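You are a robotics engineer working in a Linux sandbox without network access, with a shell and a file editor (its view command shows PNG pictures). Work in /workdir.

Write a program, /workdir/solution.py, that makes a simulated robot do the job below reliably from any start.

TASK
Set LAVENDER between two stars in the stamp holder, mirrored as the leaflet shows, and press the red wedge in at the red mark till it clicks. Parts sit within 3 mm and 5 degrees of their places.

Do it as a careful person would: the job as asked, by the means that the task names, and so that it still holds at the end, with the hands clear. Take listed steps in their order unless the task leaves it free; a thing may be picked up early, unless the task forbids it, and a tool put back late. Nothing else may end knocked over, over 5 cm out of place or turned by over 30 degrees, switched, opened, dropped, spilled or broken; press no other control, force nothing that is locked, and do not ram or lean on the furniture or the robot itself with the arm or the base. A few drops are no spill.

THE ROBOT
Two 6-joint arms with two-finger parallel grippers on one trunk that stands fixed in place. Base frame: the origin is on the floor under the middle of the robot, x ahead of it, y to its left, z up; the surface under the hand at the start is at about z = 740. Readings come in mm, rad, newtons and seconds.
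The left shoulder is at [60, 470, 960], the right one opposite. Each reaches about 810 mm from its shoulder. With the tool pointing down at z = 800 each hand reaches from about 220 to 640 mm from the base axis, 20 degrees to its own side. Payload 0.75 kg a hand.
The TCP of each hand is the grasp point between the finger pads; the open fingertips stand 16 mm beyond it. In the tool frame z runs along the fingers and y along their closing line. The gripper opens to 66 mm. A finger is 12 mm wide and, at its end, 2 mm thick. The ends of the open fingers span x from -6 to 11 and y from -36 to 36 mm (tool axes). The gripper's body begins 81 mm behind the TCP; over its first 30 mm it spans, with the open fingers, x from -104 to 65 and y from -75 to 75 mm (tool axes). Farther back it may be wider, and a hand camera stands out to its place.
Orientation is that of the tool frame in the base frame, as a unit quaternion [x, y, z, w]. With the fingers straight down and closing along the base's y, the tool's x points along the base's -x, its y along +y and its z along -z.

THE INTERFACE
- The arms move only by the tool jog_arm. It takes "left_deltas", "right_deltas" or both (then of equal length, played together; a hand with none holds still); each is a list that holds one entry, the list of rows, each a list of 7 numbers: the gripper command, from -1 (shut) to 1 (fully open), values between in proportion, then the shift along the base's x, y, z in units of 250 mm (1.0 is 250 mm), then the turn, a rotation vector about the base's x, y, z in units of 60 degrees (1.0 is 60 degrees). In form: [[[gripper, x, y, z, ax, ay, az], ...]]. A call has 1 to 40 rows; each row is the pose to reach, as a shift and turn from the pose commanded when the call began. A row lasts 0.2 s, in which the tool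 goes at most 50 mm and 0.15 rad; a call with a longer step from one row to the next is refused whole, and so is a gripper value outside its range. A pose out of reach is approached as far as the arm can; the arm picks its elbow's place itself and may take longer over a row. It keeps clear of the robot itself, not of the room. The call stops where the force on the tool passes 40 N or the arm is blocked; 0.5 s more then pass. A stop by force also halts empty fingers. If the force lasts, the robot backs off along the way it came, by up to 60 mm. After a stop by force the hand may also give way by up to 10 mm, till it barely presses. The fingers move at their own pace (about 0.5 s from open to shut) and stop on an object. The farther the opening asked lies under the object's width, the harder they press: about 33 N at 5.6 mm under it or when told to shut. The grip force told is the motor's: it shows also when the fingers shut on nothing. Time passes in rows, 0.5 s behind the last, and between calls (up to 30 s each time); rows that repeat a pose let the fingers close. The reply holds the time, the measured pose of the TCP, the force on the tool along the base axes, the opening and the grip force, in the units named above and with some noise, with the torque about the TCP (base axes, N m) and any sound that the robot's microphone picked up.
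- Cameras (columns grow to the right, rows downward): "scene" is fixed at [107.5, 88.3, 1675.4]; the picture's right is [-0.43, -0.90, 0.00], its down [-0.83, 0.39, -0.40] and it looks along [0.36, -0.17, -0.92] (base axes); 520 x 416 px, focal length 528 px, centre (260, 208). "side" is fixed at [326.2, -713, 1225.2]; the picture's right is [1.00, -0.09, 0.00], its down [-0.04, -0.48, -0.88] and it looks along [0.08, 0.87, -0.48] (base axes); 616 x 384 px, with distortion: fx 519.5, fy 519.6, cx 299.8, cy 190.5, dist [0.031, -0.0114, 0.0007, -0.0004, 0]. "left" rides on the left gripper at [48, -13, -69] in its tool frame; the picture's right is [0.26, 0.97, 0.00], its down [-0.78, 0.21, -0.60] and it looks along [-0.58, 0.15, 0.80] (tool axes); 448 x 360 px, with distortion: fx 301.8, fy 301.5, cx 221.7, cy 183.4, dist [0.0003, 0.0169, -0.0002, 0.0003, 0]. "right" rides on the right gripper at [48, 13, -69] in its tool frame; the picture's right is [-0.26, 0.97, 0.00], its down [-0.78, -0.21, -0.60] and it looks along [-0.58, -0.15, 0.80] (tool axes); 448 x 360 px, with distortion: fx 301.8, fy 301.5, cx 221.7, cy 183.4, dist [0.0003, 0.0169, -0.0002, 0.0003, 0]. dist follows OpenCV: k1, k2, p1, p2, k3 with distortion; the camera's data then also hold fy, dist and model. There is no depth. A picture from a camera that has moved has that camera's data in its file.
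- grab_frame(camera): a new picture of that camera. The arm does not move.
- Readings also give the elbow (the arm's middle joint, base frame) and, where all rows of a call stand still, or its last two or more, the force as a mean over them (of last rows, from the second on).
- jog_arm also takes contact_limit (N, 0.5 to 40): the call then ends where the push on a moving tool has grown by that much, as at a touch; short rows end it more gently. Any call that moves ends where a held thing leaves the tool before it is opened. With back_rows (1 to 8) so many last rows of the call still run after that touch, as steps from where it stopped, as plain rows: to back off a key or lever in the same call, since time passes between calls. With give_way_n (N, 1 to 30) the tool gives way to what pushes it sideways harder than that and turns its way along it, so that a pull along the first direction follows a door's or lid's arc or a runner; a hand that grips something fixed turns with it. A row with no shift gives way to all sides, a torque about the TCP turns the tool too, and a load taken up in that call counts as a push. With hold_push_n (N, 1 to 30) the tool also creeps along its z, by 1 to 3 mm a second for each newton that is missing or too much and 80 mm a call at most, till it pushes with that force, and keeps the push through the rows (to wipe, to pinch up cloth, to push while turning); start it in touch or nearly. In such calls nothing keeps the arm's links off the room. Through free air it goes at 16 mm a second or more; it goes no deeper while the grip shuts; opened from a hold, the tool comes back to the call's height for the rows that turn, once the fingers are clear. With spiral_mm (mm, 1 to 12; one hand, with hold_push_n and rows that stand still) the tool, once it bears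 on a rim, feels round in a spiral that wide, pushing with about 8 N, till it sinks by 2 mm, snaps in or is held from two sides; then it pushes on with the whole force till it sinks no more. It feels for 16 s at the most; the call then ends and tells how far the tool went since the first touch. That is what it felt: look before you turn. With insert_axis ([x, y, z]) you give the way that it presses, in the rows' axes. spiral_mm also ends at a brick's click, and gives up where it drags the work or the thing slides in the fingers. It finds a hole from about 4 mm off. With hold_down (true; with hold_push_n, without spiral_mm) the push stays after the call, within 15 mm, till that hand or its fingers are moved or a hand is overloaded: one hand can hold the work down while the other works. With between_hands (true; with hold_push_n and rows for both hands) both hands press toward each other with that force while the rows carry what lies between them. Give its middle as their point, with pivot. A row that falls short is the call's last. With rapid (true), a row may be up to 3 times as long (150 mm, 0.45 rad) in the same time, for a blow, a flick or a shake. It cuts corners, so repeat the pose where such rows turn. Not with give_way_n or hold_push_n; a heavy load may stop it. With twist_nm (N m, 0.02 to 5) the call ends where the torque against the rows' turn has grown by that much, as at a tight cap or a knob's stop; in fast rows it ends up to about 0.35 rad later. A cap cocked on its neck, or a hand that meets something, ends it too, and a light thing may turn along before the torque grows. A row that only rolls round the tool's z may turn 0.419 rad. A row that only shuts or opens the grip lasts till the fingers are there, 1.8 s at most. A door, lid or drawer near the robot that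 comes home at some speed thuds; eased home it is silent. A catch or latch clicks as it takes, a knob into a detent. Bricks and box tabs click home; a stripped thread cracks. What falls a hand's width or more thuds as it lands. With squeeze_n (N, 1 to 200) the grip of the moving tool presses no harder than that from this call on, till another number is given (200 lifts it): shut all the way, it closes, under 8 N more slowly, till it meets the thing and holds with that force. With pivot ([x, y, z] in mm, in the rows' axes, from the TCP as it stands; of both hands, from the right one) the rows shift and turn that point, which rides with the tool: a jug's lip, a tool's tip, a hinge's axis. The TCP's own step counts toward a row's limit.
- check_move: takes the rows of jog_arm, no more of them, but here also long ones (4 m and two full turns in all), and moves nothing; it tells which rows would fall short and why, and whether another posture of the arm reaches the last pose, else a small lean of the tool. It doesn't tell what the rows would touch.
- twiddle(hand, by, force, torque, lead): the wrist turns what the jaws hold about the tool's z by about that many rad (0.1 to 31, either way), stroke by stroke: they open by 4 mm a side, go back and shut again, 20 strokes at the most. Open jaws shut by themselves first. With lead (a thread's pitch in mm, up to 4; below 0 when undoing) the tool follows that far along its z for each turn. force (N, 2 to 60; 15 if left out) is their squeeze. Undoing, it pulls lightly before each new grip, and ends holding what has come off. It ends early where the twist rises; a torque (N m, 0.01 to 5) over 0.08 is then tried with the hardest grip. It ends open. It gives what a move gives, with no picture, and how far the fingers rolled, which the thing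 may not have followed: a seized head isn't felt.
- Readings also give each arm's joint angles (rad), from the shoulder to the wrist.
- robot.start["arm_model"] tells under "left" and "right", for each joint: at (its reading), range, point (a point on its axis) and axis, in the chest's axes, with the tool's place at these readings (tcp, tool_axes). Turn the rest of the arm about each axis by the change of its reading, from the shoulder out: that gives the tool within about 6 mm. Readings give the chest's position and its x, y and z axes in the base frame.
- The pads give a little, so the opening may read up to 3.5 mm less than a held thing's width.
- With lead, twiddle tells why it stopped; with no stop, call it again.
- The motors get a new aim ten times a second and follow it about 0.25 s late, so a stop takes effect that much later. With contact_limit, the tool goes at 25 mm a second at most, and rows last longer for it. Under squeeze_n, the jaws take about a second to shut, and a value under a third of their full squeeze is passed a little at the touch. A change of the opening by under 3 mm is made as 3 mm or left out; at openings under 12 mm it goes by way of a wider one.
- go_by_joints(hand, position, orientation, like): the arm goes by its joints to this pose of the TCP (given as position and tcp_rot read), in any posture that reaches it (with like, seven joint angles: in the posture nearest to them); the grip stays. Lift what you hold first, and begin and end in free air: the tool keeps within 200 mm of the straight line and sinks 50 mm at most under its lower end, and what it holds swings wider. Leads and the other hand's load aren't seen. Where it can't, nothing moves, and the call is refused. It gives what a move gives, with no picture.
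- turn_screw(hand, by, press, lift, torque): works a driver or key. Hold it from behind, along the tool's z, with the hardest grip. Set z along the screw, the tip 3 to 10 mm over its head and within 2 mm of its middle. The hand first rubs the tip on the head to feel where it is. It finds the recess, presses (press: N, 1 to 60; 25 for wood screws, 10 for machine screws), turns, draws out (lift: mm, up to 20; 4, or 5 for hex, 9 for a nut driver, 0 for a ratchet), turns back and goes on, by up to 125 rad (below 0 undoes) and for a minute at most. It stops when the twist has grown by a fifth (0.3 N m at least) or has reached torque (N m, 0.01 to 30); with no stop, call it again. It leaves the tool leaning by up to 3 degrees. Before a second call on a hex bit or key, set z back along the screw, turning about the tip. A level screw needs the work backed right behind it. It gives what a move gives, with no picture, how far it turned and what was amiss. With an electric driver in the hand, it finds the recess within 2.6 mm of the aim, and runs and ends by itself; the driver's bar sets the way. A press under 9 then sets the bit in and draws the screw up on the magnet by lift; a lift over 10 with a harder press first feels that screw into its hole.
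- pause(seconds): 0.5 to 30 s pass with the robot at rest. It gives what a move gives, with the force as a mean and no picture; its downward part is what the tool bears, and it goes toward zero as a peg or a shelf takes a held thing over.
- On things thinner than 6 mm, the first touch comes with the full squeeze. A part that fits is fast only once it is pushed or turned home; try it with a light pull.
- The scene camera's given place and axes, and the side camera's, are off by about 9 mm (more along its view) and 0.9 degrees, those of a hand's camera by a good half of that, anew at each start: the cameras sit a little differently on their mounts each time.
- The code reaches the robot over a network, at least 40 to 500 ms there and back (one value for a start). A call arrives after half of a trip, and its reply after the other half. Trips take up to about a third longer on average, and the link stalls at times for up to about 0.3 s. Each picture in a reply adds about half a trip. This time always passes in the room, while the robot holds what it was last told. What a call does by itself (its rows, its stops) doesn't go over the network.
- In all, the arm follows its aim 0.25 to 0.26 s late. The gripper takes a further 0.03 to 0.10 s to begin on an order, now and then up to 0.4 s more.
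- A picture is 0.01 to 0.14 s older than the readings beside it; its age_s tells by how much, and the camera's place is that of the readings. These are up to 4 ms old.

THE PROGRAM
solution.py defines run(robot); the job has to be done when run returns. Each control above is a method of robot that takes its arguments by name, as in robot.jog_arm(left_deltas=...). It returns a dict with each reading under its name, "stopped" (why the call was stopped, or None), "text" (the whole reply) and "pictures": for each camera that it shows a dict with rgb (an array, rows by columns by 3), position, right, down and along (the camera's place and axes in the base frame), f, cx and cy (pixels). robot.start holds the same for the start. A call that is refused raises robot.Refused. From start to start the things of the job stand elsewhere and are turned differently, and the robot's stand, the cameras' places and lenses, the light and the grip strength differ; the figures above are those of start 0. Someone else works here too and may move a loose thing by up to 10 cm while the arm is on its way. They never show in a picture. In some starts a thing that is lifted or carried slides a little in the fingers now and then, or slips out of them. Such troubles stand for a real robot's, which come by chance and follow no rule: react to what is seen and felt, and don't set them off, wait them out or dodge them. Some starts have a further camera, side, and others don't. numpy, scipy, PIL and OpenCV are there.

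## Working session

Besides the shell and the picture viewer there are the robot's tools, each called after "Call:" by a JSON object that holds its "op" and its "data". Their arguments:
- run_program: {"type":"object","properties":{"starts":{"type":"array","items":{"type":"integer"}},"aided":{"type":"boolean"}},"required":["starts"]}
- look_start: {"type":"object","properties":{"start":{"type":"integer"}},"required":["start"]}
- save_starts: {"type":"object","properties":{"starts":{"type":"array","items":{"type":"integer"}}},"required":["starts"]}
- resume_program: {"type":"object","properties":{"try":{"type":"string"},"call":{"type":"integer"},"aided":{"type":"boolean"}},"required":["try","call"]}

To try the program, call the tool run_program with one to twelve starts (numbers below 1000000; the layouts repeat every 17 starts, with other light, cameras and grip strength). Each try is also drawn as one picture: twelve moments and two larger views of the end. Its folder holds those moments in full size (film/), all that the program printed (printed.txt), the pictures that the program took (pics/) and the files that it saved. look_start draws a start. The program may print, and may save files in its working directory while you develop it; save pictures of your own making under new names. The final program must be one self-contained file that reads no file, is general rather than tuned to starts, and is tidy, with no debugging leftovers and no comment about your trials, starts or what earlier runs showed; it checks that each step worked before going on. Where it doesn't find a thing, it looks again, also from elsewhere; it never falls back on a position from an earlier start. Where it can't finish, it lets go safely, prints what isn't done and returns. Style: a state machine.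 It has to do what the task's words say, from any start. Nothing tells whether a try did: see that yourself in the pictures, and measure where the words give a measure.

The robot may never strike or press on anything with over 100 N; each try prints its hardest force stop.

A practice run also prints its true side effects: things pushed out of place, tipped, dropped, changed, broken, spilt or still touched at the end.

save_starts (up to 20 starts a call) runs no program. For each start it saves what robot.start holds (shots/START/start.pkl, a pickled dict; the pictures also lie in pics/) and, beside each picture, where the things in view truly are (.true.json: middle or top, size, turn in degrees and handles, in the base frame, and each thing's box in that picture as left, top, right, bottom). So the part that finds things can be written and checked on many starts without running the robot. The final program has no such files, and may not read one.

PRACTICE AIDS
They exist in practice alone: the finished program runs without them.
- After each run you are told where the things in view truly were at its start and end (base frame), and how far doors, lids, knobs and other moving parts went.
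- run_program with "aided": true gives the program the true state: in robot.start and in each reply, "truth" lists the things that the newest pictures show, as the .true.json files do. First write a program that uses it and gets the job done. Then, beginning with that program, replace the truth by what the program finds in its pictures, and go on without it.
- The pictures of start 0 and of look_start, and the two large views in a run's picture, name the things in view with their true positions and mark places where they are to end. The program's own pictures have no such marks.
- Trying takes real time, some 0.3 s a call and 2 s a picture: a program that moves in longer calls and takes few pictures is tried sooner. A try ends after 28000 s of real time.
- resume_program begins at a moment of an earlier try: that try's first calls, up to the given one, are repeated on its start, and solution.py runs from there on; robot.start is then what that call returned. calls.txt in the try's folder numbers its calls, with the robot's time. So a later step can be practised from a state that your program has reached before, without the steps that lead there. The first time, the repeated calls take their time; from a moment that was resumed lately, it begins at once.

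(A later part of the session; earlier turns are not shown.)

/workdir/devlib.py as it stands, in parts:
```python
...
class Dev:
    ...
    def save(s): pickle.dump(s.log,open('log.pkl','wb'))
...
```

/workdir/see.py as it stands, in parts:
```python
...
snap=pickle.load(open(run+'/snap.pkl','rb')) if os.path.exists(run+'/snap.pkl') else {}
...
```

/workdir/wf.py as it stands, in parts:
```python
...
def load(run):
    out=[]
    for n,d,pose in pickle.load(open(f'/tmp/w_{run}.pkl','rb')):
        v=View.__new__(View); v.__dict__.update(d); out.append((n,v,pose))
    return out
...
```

View /workdir/v/a.png

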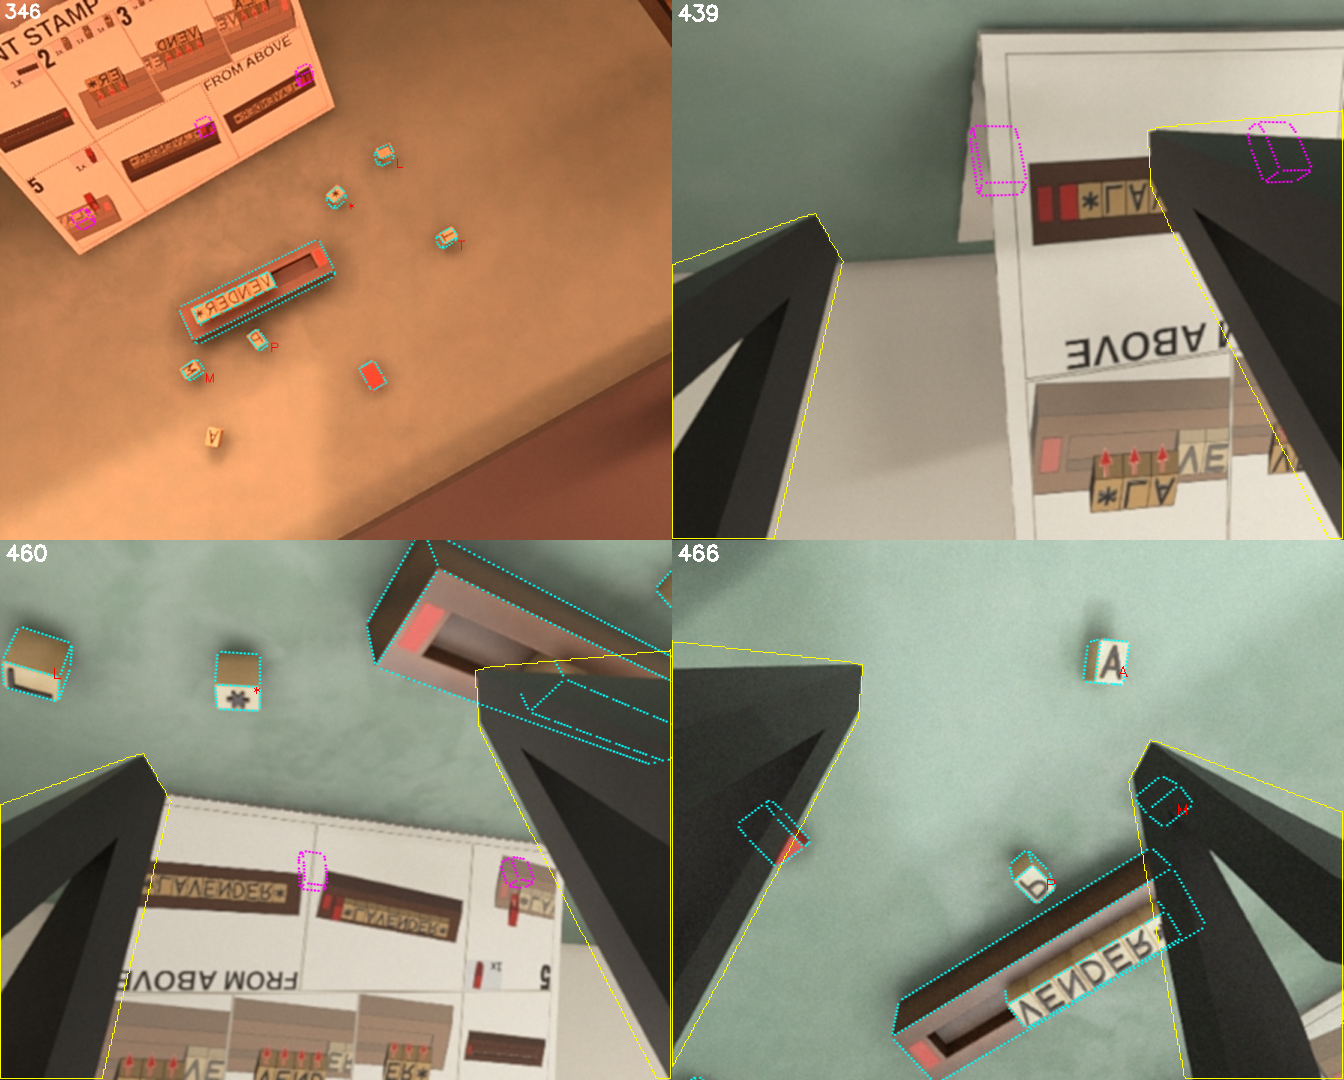

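```bash
cd /workdir && cat > cast.py <<'E'
import sys,pickle,os,cv2,numpy as np,glob
np.set_printoptions(precision=2,suppress=True,linewidth=200)
for d in sorted(glob.glob('/workdir/runs/0[12][0-9]_*')):
    if not os.path.exists(d+'/log.pkl') or int(d.split('/')[-1][:3])<19: continue
    log=pickle.load(open(d+'/log.pkl','rb'))
    out=[]
    for cam in ('scene','left','right'):
        p=log[0][2]['pictures'][cam]; rgb=cv2.imdecode(p['rgb'],1).astype(np.float32)
        s=cv2.GaussianBlur(rgb,(0,0),.8)+4
        r,b=np.log(s[...,0]/s[...,1]),np.log(s[...,2]/s[...,1]); l=s.mean(2)
        h,w=l.shape; v,u=np.mgrid[:h,:w]
        rays=((u-p['cx'])/p['f'])[...,None]*np.array(p['right'])+((v-p['cy'])/p['f'])[...,None]*np.array(p['down'])+np.array(p['along'])
        P=np.array(p['position'])+rays*((740-p['position'][2])/np.minimum(rays[...,2:],-1e-3))
        m=(P[...,0]>280)&(P[...,0]<600)&(abs(P[...,1])<450)
        if cam!='scene': m&=v<130
        green=(r<0)&(b<0)&(r+b<-.15)&(l>45)
        out.append(f"{cam} {np.median(r[m]):5.2f} {np.median(b[m]):5.2f} {np.median(l[m]):4.0f} g{green[m].mean():.2f}")
    print(d.split('/')[-1].ljust(14),' | '.join(out))
E
python cast.py
```

```text
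019_start0     scene -0.08 -0.11  142 g0.62 | left -0.06 -0.13  160 g0.88 | right -0.13 -0.09  154 g0.88
019_start2     scene -0.08 -0.18  138 g0.90 | left -0.07 -0.13  164 g0.90 | right -0.13 -0.12  153 g0.87
019_start26    scene -0.09 -0.16  140 g0.80 | left -0.01 -0.19  156 g0.89 | right -0.08 -0.19  141 g0.90
019_start3     scene -0.07 -0.20  101 g0.67 | left -0.06 -0.18  141 g0.91 | right -0.09 -0.18  132 g0.88
019_start4     scene -0.07 -0.15  151 g0.70 | left -0.11 -0.10  158 g0.93 | right -0.13 -0.10  164 g0.92
019_start6     scene -0.08 -0.20  130 g0.90 | left -0.07 -0.23  124 g0.84 | right -0.09 -0.19  145 g0.93
020_start19    scene -0.12 -0.17  149 g0.92 | left -0.12 -0.11  180 g0.92 | right -0.15 -0.15  197 g0.96
020_start22    scene -0.10 -0.14  123 g0.65 | left -0.14 -0.10  141 g0.90 | right -0.05 -0.15  152 g0.91
020_start24    scene -0.11 -0.15  116 g0.80 | left -0.07 -0.18  131 g0.83 | right -0.09 -0.17  140 g0.96
020_start25    scene -0.11 -0.12  146 g0.91 | left -0.20 -0.06  118 g0.85 | right -0.09 -0.14  134 g0.88
020_start27    scene -0.12 -0.12  120 g0.84 | left -0.14 -0.11  131 g0.91 | right -0.18 -0.09  129 g0.93
020_start31    scene -0.11 -0.13  133 g0.74 | left -0.08 -0.13  144 g0.87 | right -0.12 -0.11  149 g0.90
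020_start33    scene -0.05 -0.15  140 g0.60 | left -0.14 -0.10  164 g0.88 | right -0.11 -0.13  159 g0.88
020_start6     scene -0.08 -0.20  130 g0.90 | left -0.07 -0.23  124 g0.84 | right -0.09 -0.19  145 g0.93
021_start102   scene -0.10 -0.14  146 g0.72 | left -0.10 -0.14  162 g0.90 | right -0.11 -0.16  142 g0.93
021_start103   scene -0.10 -0.16  130 g0.84 | left -0.08 -0.16  128 g0.85 | right -0.07 -0.16  133 g0.97
021_start104   scene -0.08 -0.22  121 g0.81 | left -0.07 -0.16  180 g0.86 | right -0.04 -0.19  131 g0.84
021_start105   scene -0.08 -0.17  159 g0.65 | left -0.06 -0.16  200 g0.89 | right -0.07 -0.12  212 g0.90
021_start106   scene -0.07 -0.16   83 g0.63 | left -0.09 -0.18  134 g0.94 | right -0.20 -0.09  141 g0.95
021_start107   scene -0.03 -0.19  115 g0.73 | left -0.06 -0.17  141 g0.82 | right -0.07 -0.18  129 g0.89
021_start108   scene -0.11 -0.16  128 g0.73 | left -0.18 -0.11  134 g0.93 | right -0.11 -0.15  144 g0.90
021_start109   scene -0.10 -0.14  152 g0.87 | left -0.11 -0.14  143 g0.84 | right -0.06 -0.17  134 g0.87
021_start110   scene -0.11 -0.15  138 g0.75 | left -0.12 -0.13  142 g0.85 | right -0.08 -0.14  167 g0.87
021_start111   scene -0.15 -0.08  143 g0.83 | left -0.13 -0.10  142 g0.91 | right -0.12 -0.10  129 g0.85
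021_start112   scene -0.07 -0.18  151 g0.88 | left -0.01 -0.20  169 g0.70 | right -0.04 -0.18  151 g0.90
021_start113   scene -0.14 -0.12  111 g0.90 | left -0.16 -0.11  126 g0.91 | right -0.16 -0.11  126 g0.91
022_start114   scene -0.09 -0.14  127 g0.76 | left -0.12 -0.12  147 g0.85 | right -0.07 -0.15  137 g0.89
022_start115   scene -0.09 -0.12  117 g0.65 | left -0.08 -0.14  138 g0.70 | right -0.14 -0.11  147 g0.91
022_start116   scene -0.01 -0.18  153 g0.67 | left -0.03 -0.16  117 g0.79 | right -0.04 -0.18  178 g0.94
022_start117   scene -0.07 -0.16  131 g0.72 | left  0.06 -0.23  153 g0.00 | right -0.09 -0.14  160 g0.84
022_start118   scene -0.08 -0.14  108 g0.81 | left -0.08 -0.15  140 g0.85 | right -0.16 -0.11  127 g0.89
022_start119   scene -0.09 -0.10  152 g0.62 | left -0.14 -0.09  180 g0.94 | right -0.11 -0.10  148 g0.87
022_start120   scene -0.09 -0.11  133 g0.80 | left -0.10 -0.12  142 g0.92 | right -0.01 -0.18  137 g0.87
022_start121   scene -0.12 -0.15  131 g0.73 | left -0.09 -0.17  139 g0.94 | right -0.09 -0.16  132 g0.94
022_start122   scene -0.11 -0.10  124 g0.86 | left -0.12 -0.13  137 g0.92 | right -0.06 -0.16  135 g0.88
022_start123   scene -0.08 -0.18  119 g0.61 | left -0.05 -0.20  145 g0.93 | right -0.05 -0.22  152 g0.91
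022_start125   scene -0.13 -0.14  111 g0.90 | left -0.24 -0.06  138 g0.94 | right -0.10 -0.15  116 g0.96
022_start130   scene -0.01 -0.19  115 g0.64 | left -0.07 -0.17  128 g0.78 | right -0.05 -0.17  149 g0.88
023_start1003  scene -0.11 -0.17  145 g0.68 | left -0.07 -0.18  174 g0.86 | right -0.11 -0.19  151 g0.88
023_start1004  scene -0.06 -0.20  125 g0.76 | left -0.08 -0.18  129 g0.82 | right -0.09 -0.18  154 g0.89
023_start1005  scene  0.39 -0.41  147 g0.00 | left -0.12 -0.11  157 g0.86 | right -0.09 -0.13  161 g0.86
023_start1006  scene -0.17 -0.09  122 g0.64 | left -0.10 -0.15  150 g0.87 | right -0.11 -0.17  139 g0.93
023_start1007  scene -0.13 -0.17  112 g0.84 | left -0.08 -0.17  148 g0.89 | right -0.11 -0.16  127 g0.96
023_start1008  scene -0.07 -0.18  147 g0.71 | left -0.12 -0.14  137 g0.93 | right -0.14 -0.14  143 g1.00
023_start1009  scene -0.06 -0.17  122 g0.85 | left -0.09 -0.18  126 g0.86 | right -0.10 -0.15  143 g0.92
023_start1010  scene -0.09 -0.15  117 g0.66 | left -0.06 -0.15  129 g0.84 | right -0.10 -0.13  153 g0.93
023_start1011  scene -0.11 -0.13  141 g0.70 | left -0.12 -0.12  152 g0.85 | right -0.10 -0.14  154 g0.91
023_start1012  scene -0.06 -0.17  112 g0.72 | left -0.08 -0.15  153 g0.87 | right -0.05 -0.16  129 g0.89
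023_start1013  scene -0.05 -0.17  113 g0.82 | left -0.06 -0.18  123 g0.71 | right -0.04 -0.18  122 g0.92
023_start1014  scene -0.12 -0.12  126 g0.83 | left -0.08 -0.12  118 g0.76 | right   nan   nan  nan gnan
numpy/_core/fromnumeric.py:3860: RuntimeWarning: Mean of empty slice.
  return _methods._mean(a, axis=axis, dtype=dtype,
numpy/_core/_methods.py:144: RuntimeWarning: invalid value encountered in divide
  ret = ret.dtype.type(ret / rcount)
/workdir/cast.py:17: RuntimeWarning: Mean of empty slice.
  out.append(f"{cam} {np.median(r[m]):5.2f} {np.median(b[m]):5.2f} {np.median(l[m]):4.0f} g{green[m].mean():.2f}")
numpy/_core/_methods.py:144: RuntimeWarning: invalid value encountered in scalar divide
  ret = ret.dtype.type(ret / rcount)
```

```bash
cd /workdir && cp -r src src_old023 && cat > c2.py <<'E'
import sys,pickle,os,cv2,numpy as np,glob
np.set_printoptions(precision=2,suppress=True,linewidth=200)
def geo(p):
    h,w=p['rgb'].shape[:2]; v,u=np.mgrid[:h,:w]
    rays=((u-p['cx'])/p['f'])[...,None]*np.array(p['right'])+((v-p['cy'])/p['f'])[...,None]*np.array(p['down'])+np.array(p['along'])
    P=np.array(p['position'])+rays*((740-p['position'][2])/np.minimum(rays[...,2:],-1e-3))
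    return (P[...,0]>280)&(P[...,0]<600)&(abs(P[...,1])<450),v
for run,cam in (('023_start1005','scene'),('022_start117','left'),('022_start125','left')):
    log=pickle.load(open(f'runs/{run}/log.pkl','rb')); k=0
    for n,(name,a,o) in enumerate(log):
        if name=='grab_frame' and a['camera']==cam:
            k+=1
            if cam!='scene' and k%6: continue
            p=dict(o['pictures'][cam]); p['rgb']=cv2.imdecode(p['rgb'],1)
            s=cv2.GaussianBlur(p['rgb'].astype(np.float32),(0,0),.8)+4
            r,b=np.log(s[...,0]/s[...,1]),np.log(s[...,2]/s[...,1]); l=s.mean(2)
            m,v=geo(p)
            if cam!='scene': m&=v<130
            if m.any(): print(run,cam,n,m.sum(),f"{np.median(r[m]):5.2f} {np.median(b[m]):5.2f} {np.median(l[m]):4.0f}", 'clip',(p['rgb']>=254).mean((0,1)))
log=pickle.load(open(f'runs/023_start1005/log.pkl','rb'))
im=cv2.imdecode(log[5][2]['pictures']['scene']['rgb'],1)
log2=pickle.load(open(f'runs/022_start121/log.pkl','rb'))
im2=cv2.imdecode(log2[5][2]['pictures']['scene']['rgb'],1)
bal=np.clip(im/np.exp([0.48,0,-0.26])*1.15,0,255).astype(np.uint8)
clip=((im>=250)*255).astype(np.uint8)
cv2.imwrite('v/a.png',cv2.resize(np.vstack([np.hstack([im,im2]),np.hstack([bal,clip])])[...,::-1],None,fx=1.4,fy=1.4,interpolation=cv2.INTER_CUBIC))
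print(im.reshape(-1,3).max(0), np.percentile(im.reshape(-1,3),[1,50,90,99],axis=0))
E
python c2.py
```

```text
023_start1005 scene 5 85554  0.39 -0.42  146 clip [0.14 0.   0.  ]
023_start1005 scene 346 85554  0.39 -0.41  143 clip [0.1 0.  0. ]
023_start1005 scene 377 85554  0.39 -0.41  143 clip [0.1 0.  0. ]
023_start1005 scene 442 85554  0.39 -0.41  143 clip [0.1 0.  0. ]
023_start1005 scene 678 85554  0.39 -0.41  143 clip [0.1 0.  0. ]
022_start117 left 217 58240  0.07 -0.23  143 clip [0. 0. 0.]
022_start117 left 322 48988  0.07 -0.23  154 clip [0.01 0.   0.  ]
022_start117 left 431 55202  0.07 -0.23  154 clip [0. 0. 0.]
022_start125 left 53 33272 -0.22 -0.08  108 clip [0. 0. 0.]
022_start125 left 71 48742 -0.24 -0.07  147 clip [0.   0.04 0.03]
022_start125 left 101 53400 -0.24 -0.06  143 clip [0. 0. 0.]
022_start125 left 129 48027 -0.23 -0.06  109 clip [0. 0. 0.]
022_start125 left 153 58240 -0.24 -0.07  152 clip [0. 0. 0.]
022_start125 left 182 51488 -0.23 -0.07  109 clip [0. 0. 0.]
022_start125 left 211 51264 -0.24 -0.07  130 clip [0. 0. 0.]
022_start125 left 238 50275 -0.23 -0.06  132 clip [0. 0. 0.]
022_start125 left 266 50695 -0.24 -0.06  121 clip [0. 0. 0.]
022_start125 left 290 43030 -0.24 -0.06  139 clip [0. 0. 0.]
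022_start125 left 318 58240 -0.25 -0.06  156 clip [0. 0. 0.]
022_start125 left 347 51511 -0.24 -0.06  166 clip [0. 0. 0.]
022_start125 left 400 56164 -0.25 -0.07  133 clip [0. 0. 0.]
022_start125 left 428 58240 -0.24 -0.07  119 clip [0. 0. 0.]
022_start125 left 454 48756 -0.23 -0.06  141 clip [0.   0.03 0.03]
022_start125 left 502 45576 -0.25 -0.06  110 clip [0. 0. 0.]
[255 220 163] [[105.  47.  22.]
 [194. 128.  83.]
 [255. 175. 117.]
 [255. 181. 125.]]
```

View /workdir/v/a.png

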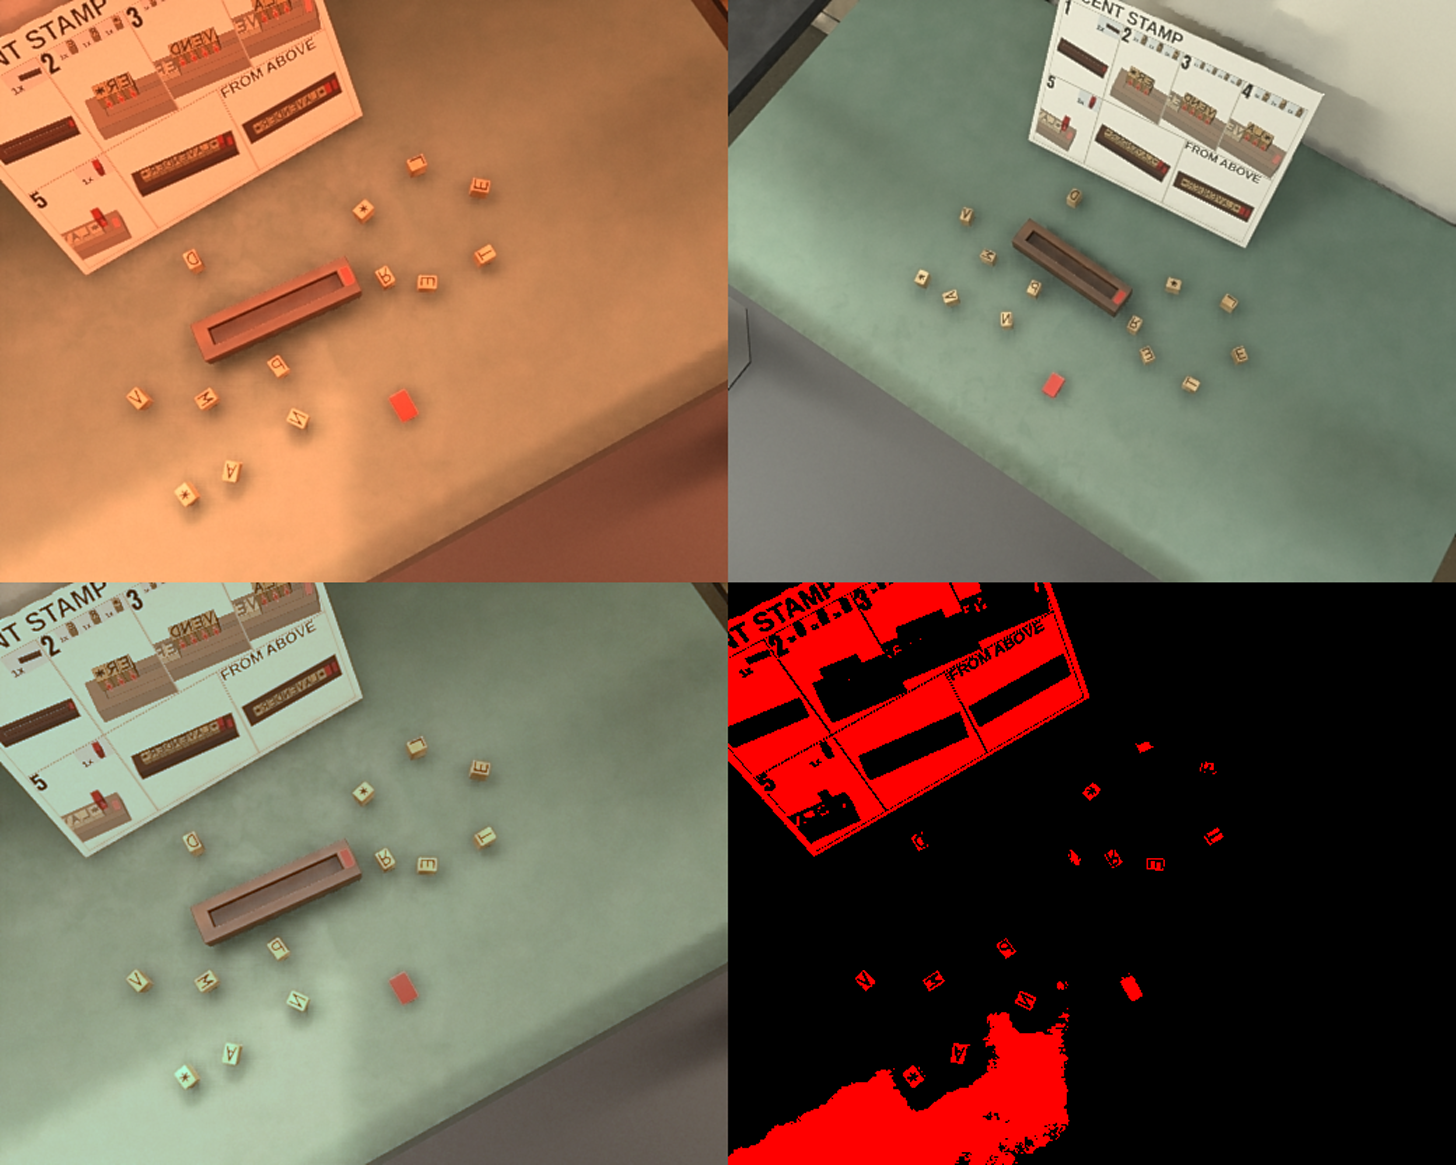

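Call:
{"op": "save_starts", "data": {"starts": [2000,2001,2002,2003,2004,2005,2006,2007,2008,2009,2010,2011,2012,2013,2014,2015,2016,2017,2018,2019]}}

```text
shots/2000: start.pkl, pics/000_scene.true.json, pics/000_right.true.json, pics/000_left.true.json, pics/000_side.true.json
shots/2001: start.pkl, pics/000_scene.true.json, pics/000_right.true.json, pics/000_left.true.json, pics/000_side.true.json
shots/2002: start.pkl, pics/000_scene.true.json, pics/000_right.true.json, pics/000_left.true.json, pics/000_side.true.json
shots/2003: start.pkl, pics/000_scene.true.json, pics/000_right.true.json, pics/000_left.true.json, pics/000_side.true.json
shots/2004: start.pkl, pics/000_scene.true.json, pics/000_right.true.json, pics/000_left.true.json, pics/000_side.true.json
shots/2005: start.pkl, pics/000_scene.true.json, pics/000_right.true.json, pics/000_left.true.json, pics/000_side.true.json
shots/2006: start.pkl, pics/000_scene.true.json, pics/000_right.true.json, pics/000_left.true.json, pics/000_side.true.json
shots/2007: start.pkl, pics/000_scene.true.json, pics/000_right.true.json, pics/000_left.true.json, pics/000_side.true.json
shots/2008: start.pkl, pics/000_scene.true.json, pics/000_right.true.json, pics/000_left.true.json, pics/000_side.true.json
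shots/2009: start.pkl, pics/000_scene.true.json, pics/000_right.true.json, pics/000_left.true.json, pics/000_side.true.json
shots/2010: start.pkl, pics/000_scene.true.json, pics/000_right.true.json, pics/000_left.true.json, pics/000_side.true.json
shots/2011: start.pkl, pics/000_scene.true.json, pics/000_right.true.json, pics/000_left.true.json, pics/000_side.true.json
shots/2012: start.pkl, pics/000_scene.true.json, pics/000_right.true.json, pics/000_left.true.json, pics/000_side.true.json
shots/2013: start.pkl, pics/000_scene.true.json, pics/000_right.true.json, pics/000_left.true.json, pics/000_side.true.json
shots/2014: start.pkl, pics/000_scene.true.json, pics/000_right.true.json, pics/000_left.true.json, pics/000_side.true.json
shots/2015: start.pkl, pics/000_scene.true.json, pics/000_right.true.json, pics/000_left.true.json, pics/000_side.true.json
shots/2016: start.pkl, pics/000_scene.true.json, pics/000_right.true.json, pics/000_left.true.json, pics/000_side.true.json
shots/2017: start.pkl, pics/000_scene.true.json, pics/000_right.true.json, pics/000_left.true.json, pics/000_side.true.json
shots/2018: start.pkl, pics/000_scene.true.json, pics/000_right.true.json, pics/000_left.true.json, pics/000_side.true.json
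shots/2019: start.pkl, pics/000_scene.true.json, pics/000_right.true.json, pics/000_left.true.json, pics/000_side.true.json
```

Call:
{"op": "save_starts", "data": {"starts": [2020,2021,2022,2023,2024,2025,2026,2027,2028,2029,2030,2031,2032,2033,2034,2035,2036,2037,2038,2039]}}

```text
shots/2020: start.pkl, pics/000_scene.true.json, pics/000_right.true.json, pics/000_left.true.json, pics/000_side.true.json
shots/2021: start.pkl, pics/000_scene.true.json, pics/000_right.true.json, pics/000_left.true.json, pics/000_side.true.json
shots/2022: start.pkl, pics/000_scene.true.json, pics/000_right.true.json, pics/000_left.true.json, pics/000_side.true.json
shots/2023: start.pkl, pics/000_scene.true.json, pics/000_right.true.json, pics/000_left.true.json, pics/000_side.true.json
shots/2024: start.pkl, pics/000_scene.true.json, pics/000_right.true.json, pics/000_left.true.json, pics/000_side.true.json
shots/2025: start.pkl, pics/000_scene.true.json, pics/000_right.true.json, pics/000_left.true.json, pics/000_side.true.json
shots/2026: start.pkl, pics/000_scene.true.json, pics/000_right.true.json, pics/000_left.true.json, pics/000_side.true.json
shots/2027: start.pkl, pics/000_scene.true.json, pics/000_right.true.json, pics/000_left.true.json, pics/000_side.true.json
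shots/2028: start.pkl, pics/000_scene.true.json, pics/000_right.true.json, pics/000_left.true.json, pics/000_side.true.json
shots/2029: start.pkl, pics/000_scene.true.json, pics/000_right.true.json, pics/000_left.true.json, pics/000_side.true.json
shots/2030: start.pkl, pics/000_scene.true.json, pics/000_right.true.json, pics/000_left.true.json, pics/000_side.true.json
shots/2031: start.pkl, pics/000_scene.true.json, pics/000_right.true.json, pics/000_left.true.json, pics/000_side.true.json
shots/2032: start.pkl, pics/000_scene.true.json, pics/000_right.true.json, pics/000_left.true.json, pics/000_side.true.json
shots/2033: start.pkl, pics/000_scene.true.json, pics/000_right.true.json, pics/000_left.true.json, pics/000_side.true.json
shots/2034: start.pkl, pics/000_scene.true.json, pics/000_right.true.json, pics/000_left.true.json, pics/000_side.true.json
shots/2035: start.pkl, pics/000_scene.true.json, pics/000_right.true.json, pics/000_left.true.json, pics/000_side.true.json
shots/2036: start.pkl, pics/000_scene.true.json, pics/000_right.true.json, pics/000_left.true.json, pics/000_side.true.json
shots/2037: start.pkl, pics/000_scene.true.json, pics/000_right.true.json, pics/000_left.true.json, pics/000_side.true.json
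shots/2038: start.pkl, pics/000_scene.true.json, pics/000_right.true.json, pics/000_left.true.json, pics/000_side.true.json
shots/2039: start.pkl, pics/000_scene.true.json, pics/000_right.true.json, pics/000_left.true.json, pics/000_side.true.json
```

Call:
{"op": "save_starts", "data": {"starts": [2040,2041,2042,2043,2044,2045,2046,2047,2048,2049,2050,2051,2052,2053,2054,2055,2056,2057,2058,2059]}}

```text
shots/2040: start.pkl, pics/000_scene.true.json, pics/000_right.true.json, pics/000_left.true.json, pics/000_side.true.json
shots/2041: start.pkl, pics/000_scene.true.json, pics/000_right.true.json, pics/000_left.true.json, pics/000_side.true.json
shots/2042: start.pkl, pics/000_scene.true.json, pics/000_right.true.json, pics/000_left.true.json, pics/000_side.true.json
shots/2043: start.pkl, pics/000_scene.true.json, pics/000_right.true.json, pics/000_left.true.json, pics/000_side.true.json
shots/2044: start.pkl, pics/000_scene.true.json, pics/000_right.true.json, pics/000_left.true.json, pics/000_side.true.json
shots/2045: start.pkl, pics/000_scene.true.json, pics/000_right.true.json, pics/000_left.true.json, pics/000_side.true.json
shots/2046: start.pkl, pics/000_scene.true.json, pics/000_right.true.json, pics/000_left.true.json, pics/000_side.true.json
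shots/2047: start.pkl, pics/000_scene.true.json, pics/000_right.true.json, pics/000_left.true.json, pics/000_side.true.json
shots/2048: start.pkl, pics/000_scene.true.json, pics/000_right.true.json, pics/000_left.true.json, pics/000_side.true.json
shots/2049: start.pkl, pics/000_scene.true.json, pics/000_right.true.json, pics/000_left.true.json, pics/000_side.true.json
shots/2050: start.pkl, pics/000_scene.true.json, pics/000_right.true.json, pics/000_left.true.json, pics/000_side.true.json
shots/2051: start.pkl, pics/000_scene.true.json, pics/000_right.true.json, pics/000_left.true.json, pics/000_side.true.json
shots/2052: start.pkl, pics/000_scene.true.json, pics/000_right.true.json, pics/000_left.true.json, pics/000_side.true.json
shots/2053: start.pkl, pics/000_scene.true.json, pics/000_right.true.json, pics/000_left.true.json, pics/000_side.true.json
shots/2054: start.pkl, pics/000_scene.true.json, pics/000_right.true.json, pics/000_left.true.json, pics/000_side.true.json
shots/2055: start.pkl, pics/000_scene.true.json, pics/000_right.true.json, pics/000_left.true.json, pics/000_side.true.json
shots/2056: start.pkl, pics/000_scene.true.json, pics/000_right.true.json, pics/000_left.true.json, pics/000_side.true.json
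shots/2057: start.pkl, pics/000_scene.true.json, pics/000_right.true.json, pics/000_left.true.json, pics/000_side.true.json
shots/2058: start.pkl, pics/000_scene.true.json, pics/000_right.true.json, pics/000_left.true.json, pics/000_side.true.json
shots/2059: start.pkl, pics/000_scene.true.json, pics/000_right.true.json, pics/000_left.true.json, pics/000_side.true.json
```

Call:
{"op": "save_starts", "data": {"starts": [2060,2061,2062,2063,2064,2065,2066,2067,2068,2069,2070,2071,2072,2073,2074,2075,2076,2077,2078,2079]}}

```text
shots/2060: start.pkl, pics/000_scene.true.json, pics/000_right.true.json, pics/000_left.true.json, pics/000_side.true.json
shots/2061: start.pkl, pics/000_scene.true.json, pics/000_right.true.json, pics/000_left.true.json, pics/000_side.true.json
shots/2062: start.pkl, pics/000_scene.true.json, pics/000_right.true.json, pics/000_left.true.json, pics/000_side.true.json
shots/2063: start.pkl, pics/000_scene.true.json, pics/000_right.true.json, pics/000_left.true.json, pics/000_side.true.json
shots/2064: start.pkl, pics/000_scene.true.json, pics/000_right.true.json, pics/000_left.true.json, pics/000_side.true.json
shots/2065: start.pkl, pics/000_scene.true.json, pics/000_right.true.json, pics/000_left.true.json, pics/000_side.true.json
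shots/2066: start.pkl, pics/000_scene.true.json, pics/000_right.true.json, pics/000_left.true.json, pics/000_side.true.json
shots/2067: start.pkl, pics/000_scene.true.json, pics/000_right.true.json, pics/000_left.true.json, pics/000_side.true.json
shots/2068: start.pkl, pics/000_scene.true.json, pics/000_right.true.json, pics/000_left.true.json, pics/000_side.true.json
shots/2069: start.pkl, pics/000_scene.true.json, pics/000_right.true.json, pics/000_left.true.json, pics/000_side.true.json
shots/2070: start.pkl, pics/000_scene.true.json, pics/000_right.true.json, pics/000_left.true.json, pics/000_side.true.json
shots/2071: start.pkl, pics/000_scene.true.json, pics/000_right.true.json, pics/000_left.true.json, pics/000_side.true.json
shots/2072: start.pkl, pics/000_scene.true.json, pics/000_right.true.json, pics/000_left.true.json, pics/000_side.true.json
shots/2073: start.pkl, pics/000_scene.true.json, pics/000_right.true.json, pics/000_left.true.json, pics/000_side.true.json
shots/2074: start.pkl, pics/000_scene.true.json, pics/000_right.true.json, pics/000_left.true.json, pics/000_side.true.json
shots/2075: start.pkl, pics/000_scene.true.json, pics/000_right.true.json, pics/000_left.true.json, pics/000_side.true.json
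shots/2076: start.pkl, pics/000_scene.true.json, pics/000_right.true.json, pics/000_left.true.json, pics/000_side.true.json
shots/2077: start.pkl, pics/000_scene.true.json, pics/000_right.true.json, pics/000_left.true.json, pics/000_side.true.json
shots/2078: start.pkl, pics/000_scene.true.json, pics/000_right.true.json, pics/000_left.true.json, pics/000_side.true.json
shots/2079: start.pkl, pics/000_scene.true.json, pics/000_right.true.json, pics/000_left.true.json, pics/000_side.true.json
```

Call:
{"op": "save_starts", "data": {"starts": [2080,2081,2082,2083,2084,2085,2086,2087,2088,2089,2090,2091,2092,2093,2094,2095,2096,2097,2098,2099]}}

```text
shots/2080: start.pkl, pics/000_scene.true.json, pics/000_right.true.json, pics/000_left.true.json, pics/000_side.true.json
shots/2081: start.pkl, pics/000_scene.true.json, pics/000_right.true.json, pics/000_left.true.json, pics/000_side.true.json
shots/2082: start.pkl, pics/000_scene.true.json, pics/000_right.true.json, pics/000_left.true.json, pics/000_side.true.json
shots/2083: start.pkl, pics/000_scene.true.json, pics/000_right.true.json, pics/000_left.true.json, pics/000_side.true.json
shots/2084: start.pkl, pics/000_scene.true.json, pics/000_right.true.json, pics/000_left.true.json, pics/000_side.true.json
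shots/2085: start.pkl, pics/000_scene.true.json, pics/000_right.true.json, pics/000_left.true.json, pics/000_side.true.json
shots/2086: start.pkl, pics/000_scene.true.json, pics/000_right.true.json, pics/000_left.true.json, pics/000_side.true.json
shots/2087: start.pkl, pics/000_scene.true.json, pics/000_right.true.json, pics/000_left.true.json, pics/000_side.true.json
shots/2088: start.pkl, pics/000_scene.true.json, pics/000_right.true.json, pics/000_left.true.json, pics/000_side.true.json
shots/2089: start.pkl, pics/000_scene.true.json, pics/000_right.true.json, pics/000_left.true.json, pics/000_side.true.json
shots/2090: start.pkl, pics/000_scene.true.json, pics/000_right.true.json, pics/000_left.true.json, pics/000_side.true.json
shots/2091: start.pkl, pics/000_scene.true.json, pics/000_right.true.json, pics/000_left.true.json, pics/000_side.true.json
shots/2092: start.pkl, pics/000_scene.true.json, pics/000_right.true.json, pics/000_left.true.json, pics/000_side.true.json
shots/2093: start.pkl, pics/000_scene.true.json, pics/000_right.true.json, pics/000_left.true.json, pics/000_side.true.json
shots/2094: start.pkl, pics/000_scene.true.json, pics/000_right.true.json, pics/000_left.true.json, pics/000_side.true.json
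shots/2095: start.pkl, pics/000_scene.true.json, pics/000_right.true.json, pics/000_left.true.json, pics/000_side.true.json
shots/2096: start.pkl, pics/000_scene.true.json, pics/000_right.true.json, pics/000_left.true.json, pics/000_side.true.json
shots/2097: start.pkl, pics/000_scene.true.json, pics/000_right.true.json, pics/000_left.true.json, pics/000_side.true.json
shots/2098: start.pkl, pics/000_scene.true.json, pics/000_right.true.json, pics/000_left.true.json, pics/000_side.true.json
shots/2099: start.pkl, pics/000_scene.true.json, pics/000_right.true.json, pics/000_left.true.json, pics/000_side.true.json
```

Call:
{"op": "save_starts", "data": {"starts": [2100,2101,2102,2103,2104,2105,2106,2107,2108,2109,2110,2111,2112,2113,2114,2115,2116,2117,2118,2119]}}

```text
shots/2100: start.pkl, pics/000_scene.true.json, pics/000_right.true.json, pics/000_left.true.json, pics/000_side.true.json
shots/2101: start.pkl, pics/000_scene.true.json, pics/000_right.true.json, pics/000_left.true.json, pics/000_side.true.json
shots/2102: start.pkl, pics/000_scene.true.json, pics/000_right.true.json, pics/000_left.true.json, pics/000_side.true.json
shots/2103: start.pkl, pics/000_scene.true.json, pics/000_right.true.json, pics/000_left.true.json, pics/000_side.true.json
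shots/2104: start.pkl, pics/000_scene.true.json, pics/000_right.true.json, pics/000_left.true.json, pics/000_side.true.json
shots/2105: start.pkl, pics/000_scene.true.json, pics/000_right.true.json, pics/000_left.true.json, pics/000_side.true.json
shots/2106: start.pkl, pics/000_scene.true.json, pics/000_right.true.json, pics/000_left.true.json, pics/000_side.true.json
shots/2107: start.pkl, pics/000_scene.true.json, pics/000_right.true.json, pics/000_left.true.json, pics/000_side.true.json
shots/2108: start.pkl, pics/000_scene.true.json, pics/000_right.true.json, pics/000_left.true.json, pics/000_side.true.json
shots/2109: start.pkl, pics/000_scene.true.json, pics/000_right.true.json, pics/000_left.true.json, pics/000_side.true.json
shots/2110: start.pkl, pics/000_scene.true.json, pics/000_right.true.json, pics/000_left.true.json, pics/000_side.true.json
shots/2111: start.pkl, pics/000_scene.true.json, pics/000_right.true.json, pics/000_left.true.json, pics/000_side.true.json
shots/2112: start.pkl, pics/000_scene.true.json, pics/000_right.true.json, pics/000_left.true.json, pics/000_side.true.json
shots/2113: start.pkl, pics/000_scene.true.json, pics/000_right.true.json, pics/000_left.true.json, pics/000_side.true.json
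shots/2114: start.pkl, pics/000_scene.true.json, pics/000_right.true.json, pics/000_left.true.json, pics/000_side.true.json
shots/2115: start.pkl, pics/000_scene.true.json, pics/000_right.true.json, pics/000_left.true.json, pics/000_side.true.json
shots/2116: start.pkl, pics/000_scene.true.json, pics/000_right.true.json, pics/000_left.true.json, pics/000_side.true.json
shots/2117: start.pkl, pics/000_scene.true.json, pics/000_right.true.json, pics/000_left.true.json, pics/000_side.true.json
shots/2118: start.pkl, pics/000_scene.true.json, pics/000_right.true.json, pics/000_left.true.json, pics/000_side.true.json
shots/2119: start.pkl, pics/000_scene.true.json, pics/000_right.true.json, pics/000_left.true.json, pics/000_side.true.json
```

Call:
{"op": "save_starts", "data": {"starts": [2120,2121,2122,2123,2124,2125,2126,2127,2128,2129,2130,2131,2132,2133,2134,2135,2136,2137,2138,2139]}}

```text
shots/2120: start.pkl, pics/000_scene.true.json, pics/000_right.true.json, pics/000_left.true.json, pics/000_side.true.json
shots/2121: start.pkl, pics/000_scene.true.json, pics/000_right.true.json, pics/000_left.true.json, pics/000_side.true.json
shots/2122: start.pkl, pics/000_scene.true.json, pics/000_right.true.json, pics/000_left.true.json, pics/000_side.true.json
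shots/2123: start.pkl, pics/000_scene.true.json, pics/000_right.true.json, pics/000_left.true.json, pics/000_side.true.json
shots/2124: start.pkl, pics/000_scene.true.json, pics/000_right.true.json, pics/000_left.true.json, pics/000_side.true.json
shots/2125: start.pkl, pics/000_scene.true.json, pics/000_right.true.json, pics/000_left.true.json, pics/000_side.true.json
shots/2126: start.pkl, pics/000_scene.true.json, pics/000_right.true.json, pics/000_left.true.json, pics/000_side.true.json
shots/2127: start.pkl, pics/000_scene.true.json, pics/000_right.true.json, pics/000_left.true.json, pics/000_side.true.json
shots/2128: start.pkl, pics/000_scene.true.json, pics/000_right.true.json, pics/000_left.true.json, pics/000_side.true.json
shots/2129: start.pkl, pics/000_scene.true.json, pics/000_right.true.json, pics/000_left.true.json, pics/000_side.true.json
shots/2130: start.pkl, pics/000_scene.true.json, pics/000_right.true.json, pics/000_left.true.json, pics/000_side.true.json
shots/2131: start.pkl, pics/000_scene.true.json, pics/000_right.true.json, pics/000_left.true.json, pics/000_side.true.json
shots/2132: start.pkl, pics/000_scene.true.json, pics/000_right.true.json, pics/000_left.true.json, pics/000_side.true.json
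shots/2133: start.pkl, pics/000_scene.true.json, pics/000_right.true.json, pics/000_left.true.json, pics/000_side.true.json
shots/2134: start.pkl, pics/000_scene.true.json, pics/000_right.true.json, pics/000_left.true.json, pics/000_side.true.json
shots/2135: start.pkl, pics/000_scene.true.json, pics/000_right.true.json, pics/000_left.true.json, pics/000_side.true.json
shots/2136: start.pkl, pics/000_scene.true.json, pics/000_right.true.json, pics/000_left.true.json, pics/000_side.true.json
shots/2137: start.pkl, pics/000_scene.true.json, pics/000_right.true.json, pics/000_left.true.json, pics/000_side.true.json
shots/2138: start.pkl, pics/000_scene.true.json, pics/000_right.true.json, pics/000_left.true.json, pics/000_side.true.json
shots/2139: start.pkl, pics/000_scene.true.json, pics/000_right.true.json, pics/000_left.true.json, pics/000_side.true.json
```

Call:
{"op": "save_starts", "data": {"starts": [2140,2141,2142,2143,2144,2145,2146,2147,2148,2149,2150,2151,2152,2153,2154,2155,2156,2157,2158,2159]}}

```text
shots/2140: start.pkl, pics/000_scene.true.json, pics/000_right.true.json, pics/000_left.true.json, pics/000_side.true.json
shots/2141: start.pkl, pics/000_scene.true.json, pics/000_right.true.json, pics/000_left.true.json, pics/000_side.true.json
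shots/2142: start.pkl, pics/000_scene.true.json, pics/000_right.true.json, pics/000_left.true.json, pics/000_side.true.json
shots/2143: start.pkl, pics/000_scene.true.json, pics/000_right.true.json, pics/000_left.true.json, pics/000_side.true.json
shots/2144: start.pkl, pics/000_scene.true.json, pics/000_right.true.json, pics/000_left.true.json, pics/000_side.true.json
shots/2145: start.pkl, pics/000_scene.true.json, pics/000_right.true.json, pics/000_left.true.json, pics/000_side.true.json
shots/2146: start.pkl, pics/000_scene.true.json, pics/000_right.true.json, pics/000_left.true.json, pics/000_side.true.json
shots/2147: start.pkl, pics/000_scene.true.json, pics/000_right.true.json, pics/000_left.true.json, pics/000_side.true.json
shots/2148: start.pkl, pics/000_scene.true.json, pics/000_right.true.json, pics/000_left.true.json, pics/000_side.true.json
shots/2149: start.pkl, pics/000_scene.true.json, pics/000_right.true.json, pics/000_left.true.json, pics/000_side.true.json
shots/2150: start.pkl, pics/000_scene.true.json, pics/000_right.true.json, pics/000_left.true.json, pics/000_side.true.json
shots/2151: start.pkl, pics/000_scene.true.json, pics/000_right.true.json, pics/000_left.true.json, pics/000_side.true.json
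shots/2152: start.pkl, pics/000_scene.true.json, pics/000_right.true.json, pics/000_left.true.json, pics/000_side.true.json
shots/2153: start.pkl, pics/000_scene.true.json, pics/000_right.true.json, pics/000_left.true.json, pics/000_side.true.json
shots/2154: start.pkl, pics/000_scene.true.json, pics/000_right.true.json, pics/000_left.true.json, pics/000_side.true.json
shots/2155: start.pkl, pics/000_scene.true.json, pics/000_right.true.json, pics/000_left.true.json, pics/000_side.true.json
shots/2156: start.pkl, pics/000_scene.true.json, pics/000_right.true.json, pics/000_left.true.json, pics/000_side.true.json
shots/2157: start.pkl, pics/000_scene.true.json, pics/000_right.true.json, pics/000_left.true.json, pics/000_side.true.json
shots/2158: start.pkl, pics/000_scene.true.json, pics/000_right.true.json, pics/000_left.true.json, pics/000_side.true.json
shots/2159: start.pkl, pics/000_scene.true.json, pics/000_right.true.json, pics/000_left.true.json, pics/000_side.true.json
```

```bash
cd /workdir && cat > c3.py <<'E'
import sys,pickle,os,cv2,numpy as np,glob
np.set_printoptions(precision=2,suppress=True,linewidth=200)
R=[]
for d in sorted(glob.glob('shots/2???')):
    st=pickle.load(open(d+'/start.pkl','rb')); n=int(d[-4:])
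    for ci,cam in enumerate(('scene','left','right')):
        p=st['pictures'][cam]; rgb=p['rgb'].astype(np.float32)
        s=cv2.GaussianBlur(rgb,(0,0),.8)+4
        r,b=np.log(s[...,0]/s[...,1]),np.log(s[...,2]/s[...,1]); l=s.mean(2)
        h,w=l.shape; v,u=np.mgrid[:h,:w]
        rays=((u-p['cx'])/p['f'])[...,None]*np.array(p['right'])+((v-p['cy'])/p['f'])[...,None]*np.array(p['down'])+np.array(p['along'])
        P=np.array(p['position'])+rays*((740-p['position'][2])/np.minimum(rays[...,2:],-1e-3))
        m=(P[...,0]>235)&(P[...,0]<620)&(abs(P[...,1])<600)
        if cam!='scene': m&=v<130
        if m.sum()<500: print('few',n,cam,m.sum(),np.round(p['position'])); continue
        g=rgb[...,1]
        noise=1.48*np.median(abs(g-cv2.GaussianBlur(g,(0,0),1.5))[m])
        cn=1.48*np.median(abs(b-cv2.GaussianBlur(b,(0,0),4))[m])
        g1=cv2.GaussianBlur(g,(0,0),.6); g2=cv2.GaussianBlur(g,(0,0),2)
        G=lambda x:np.hypot(cv2.Sobel(x,-1,1,0),cv2.Sobel(x,-1,0,1))
        a,c=G(g1),G(g2); e=c>np.percentile(c,99)
        sharp=np.percentile(a[e]/c[e],80)
        R.append([n,ci,np.median(r[m]),np.median(b[m]),np.median(l[m]),noise,cn*10,sharp,(rgb>=254).any(2)[m].mean(),(np.median(b[m])+.56*np.median(r[m]))])
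R=np.array(R); np.save('cams.npy',R)
names='red blue light noise cnoise*10 sharp clip tint'.split()
for k,name in enumerate(names):
    print(name,np.percentile(R[:,k+2],[0,1,5,25,50,75,95,99,100]))
    o=np.argsort(R[:,k+2]); f=lambda r:f"{r[0]:.0f}{'slr'[int(r[1])]}:{r[k+2]:.2f}"
    print('   low',*map(f,R[o[:8]])); print('   high',*map(f,R[o[::-1][:10]]))
E
python c3.py
```

```text
red [-0.21 -0.17 -0.15 -0.12 -0.1  -0.08 -0.05 -0.02  0.05]
   low 2136r:-0.21 2033r:-0.20 2030s:-0.18 2001s:-0.18 2023r:-0.18 2133r:-0.17 2025r:-0.17 2154r:-0.17
   high 2128l:0.05 2069r:0.01 2092l:-0.00 2057s:-0.02 2083r:-0.02 2018l:-0.02 2020s:-0.02 2002s:-0.03 2051l:-0.03 2043l:-0.03
blue [-0.23 -0.21 -0.19 -0.16 -0.15 -0.13 -0.1  -0.08 -0.06]
   low 2138r:-0.23 2069r:-0.23 2138l:-0.22 2106r:-0.21 2078l:-0.21 2055l:-0.21 2083r:-0.21 2055s:-0.21
   high 2066s:-0.06 2154r:-0.07 2001s:-0.07 2033r:-0.07 2079r:-0.07 2066r:-0.08 2058l:-0.08 2053s:-0.08 2035r:-0.08 2136r:-0.09
light [ 99.41 108.26 114.96 129.4  141.89 154.97 176.06 190.41 221.08]
   low 2024s:99.41 2147s:103.13 2158r:104.67 2119s:106.64 2079s:108.24 2016l:108.26 2095s:108.66 2026s:108.95
   high 2145r:221.08 2145l:196.76 2136l:195.81 2092l:194.25 2135r:192.31 2092r:189.90 2058l:188.68 2107l:184.58 2032l:184.56 2084l:184.52
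noise [0.65 0.68 0.73 0.99 1.33 1.81 2.46 2.85 3.07]
   low 2007l:0.65 2100l:0.67 2061r:0.67 2038l:0.67 2150r:0.68 2096r:0.68 2047l:0.68 2052l:0.68
   high 2053s:3.07 2122s:3.07 2058s:2.93 2070s:2.89 2120s:2.89 2028s:2.84 2100s:2.80 2069s:2.77 2092s:2.75 2014s:2.71
cnoise*10 [0.02 0.03 0.03 0.03 0.04 0.06 0.08 0.09 0.1 ]
   low 2153r:0.02 2021l:0.02 2136l:0.02 2068r:0.02 2042l:0.03 2151l:0.03 2145r:0.03 2066r:0.03
   high 2100s:0.10 2007s:0.10 2053s:0.10 2138l:0.10 2070s:0.09 2134s:0.09 2035s:0.09 2157s:0.09 2069s:0.09 2095s:0.09
sharp [1.71 1.74 1.83 2.02 2.2  2.43 2.69 2.77 2.83]
   low 2061r:1.71 2034r:1.72 2002r:1.73 2070r:1.73 2029r:1.74 2069l:1.74 2084r:1.76 2128r:1.77
   high 2136s:2.83 2045s:2.80 2015s:2.79 2012s:2.79 2010s:2.77 2144s:2.76 2011s:2.75 2053s:2.74 2046s:2.74 2024s:2.74
clip [0.   0.   0.   0.   0.   0.   0.   0.01 0.02]
   low 2092r:0.00 2096r:0.00 2096l:0.00 2096s:0.00 2095r:0.00 2095l:0.00 2095s:0.00 2094r:0.00
   high 2016r:0.02 2145l:0.02 2145r:0.01 2131r:0.01 2084l:0.01 2135s:0.01 2108l:0.01 2113r:0.01 2137l:0.01 2085r:0.01
tint [-0.27 -0.25 -0.23 -0.22 -0.2  -0.19 -0.16 -0.15 -0.14]
   low 2138r:-0.27 2055s:-0.26 2055l:-0.26 2138l:-0.25 2155l:-0.25 2007s:-0.25 2130l:-0.25 2142r:-0.24
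   high 2058l:-0.14 2048s:-0.14 2107s:-0.14 2149l:-0.14 2066s:-0.14 2080l:-0.15 2092l:-0.15 2092r:-0.15 2107l:-0.15 2079r:-0.15
```

```bash
cd /workdir && python see.py 023_start1008 328 344 | tail -3; cp v/a.png v/b.png; python see.py 023_start1012 322 335 | tail -3; python - <<'E'
import cv2,numpy as np,pickle
a,b=cv2.imread('/workdir/v/b.png'),cv2.imread('/workdir/v/a.png')
cv2.imwrite('/workdir/v/a.png',cv2.resize(np.vstack([a,b]),None,fx=.8,fy=.8))
for r,ns in (('023_start1008',(328,344)),('023_start1012',(322,335))):
    S=pickle.load(open(f'/workdir/runs/{r}/snap.pkl','rb')); log=pickle.load(open(f'/workdir/runs/{r}/log.pkl','rb'))
    for n in ns:
        for x in S[n][1]['bodies']:
            if x['letter'] in ('V','A'): print(r,n,x['letter'],x['pose'][:2,3].round(1),np.degrees(np.arctan2(x['pose'][1,0],x['pose'][0,0])).round(1))
    from scipy.spatial.transform import Rotation as Ro
    for k in range(ns[0]-1,ns[0]+6):
        o=log[k][2]
        if 'left_width' in o:
            M=Ro.from_quat(o['left_tcp_rot']).as_matrix()
            print(k,log[k][0],o['left_width'],o['left_gripper_force'],o['left_position'],np.degrees(np.arctan2(M[1,1],M[0,1])).round(1),o['left_wrist_force'],o['clock'])
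E
```

```text
023_start1008 328 A [533.5 349.6] -47.4
023_start1008 328 V [623.9 248.3] 84.2
023_start1008 344 A [533.4 349.7] -47.4
023_start1008 344 V [624.4 248.4] 83.6
327 pause 35.1 0.0 [606.8, 256.2, 785.6] -27.8 [2.4, -0.7, 1.8] 615.4
329 jog_arm 35.1 0.0 [608.3, 256.1, 776.2] -27.6 [-2.3, 0.6, 2.0] 617.4
330 jog_arm 35.1 0.2 [606.5, 254.5, 773.4] -27.6 [-6.6, 3.8, 1.5] 618.7
331 jog_arm 24.9 21.6 [606.4, 254.3, 773.2] -27.8 [1.5, -0.7, 2.3] 620.1
332 jog_arm 38.9 0.0 [604.3, 255.2, 772.3] -27.5 [-10.5, 5.3, 2.1] 621.4
333 jog_arm 38.9 0.1 [603.0, 255.5, 797.3] -27.6 [1.4, -0.6, -3.0] 623.1
023_start1012 322 A [505.8 247.3] -27.5
023_start1012 335 A [508.9 243.7] -48.1
321 pause 34.8 0.1 [483.9, 254.7, 782.8] -137.9 [-4.7, 1.7, 2.3] 599.5
323 jog_arm 34.8 0.0 [484.8, 254.0, 773.0] -138.2 [-0.1, 0.4, 1.8] 601.4
324 jog_arm 24.1 33.3 [484.8, 253.7, 773.0] -138.2 [-1.2, 0.5, 5.1] 602.7
325 jog_arm 38.1 0.0 [485.1, 253.2, 773.1] -138.0 [2.0, -0.5, -0.2] 604.4
326 jog_arm 38.1 0.0 [484.0, 253.9, 797.3] -138.4 [-0.4, 0.7, -2.9] 606.1
327 jog_arm 38.1 0.0 [228.8, 672.1, 1050.7] 139.9 [3.5, 3.0, 2.7] 610.8
```

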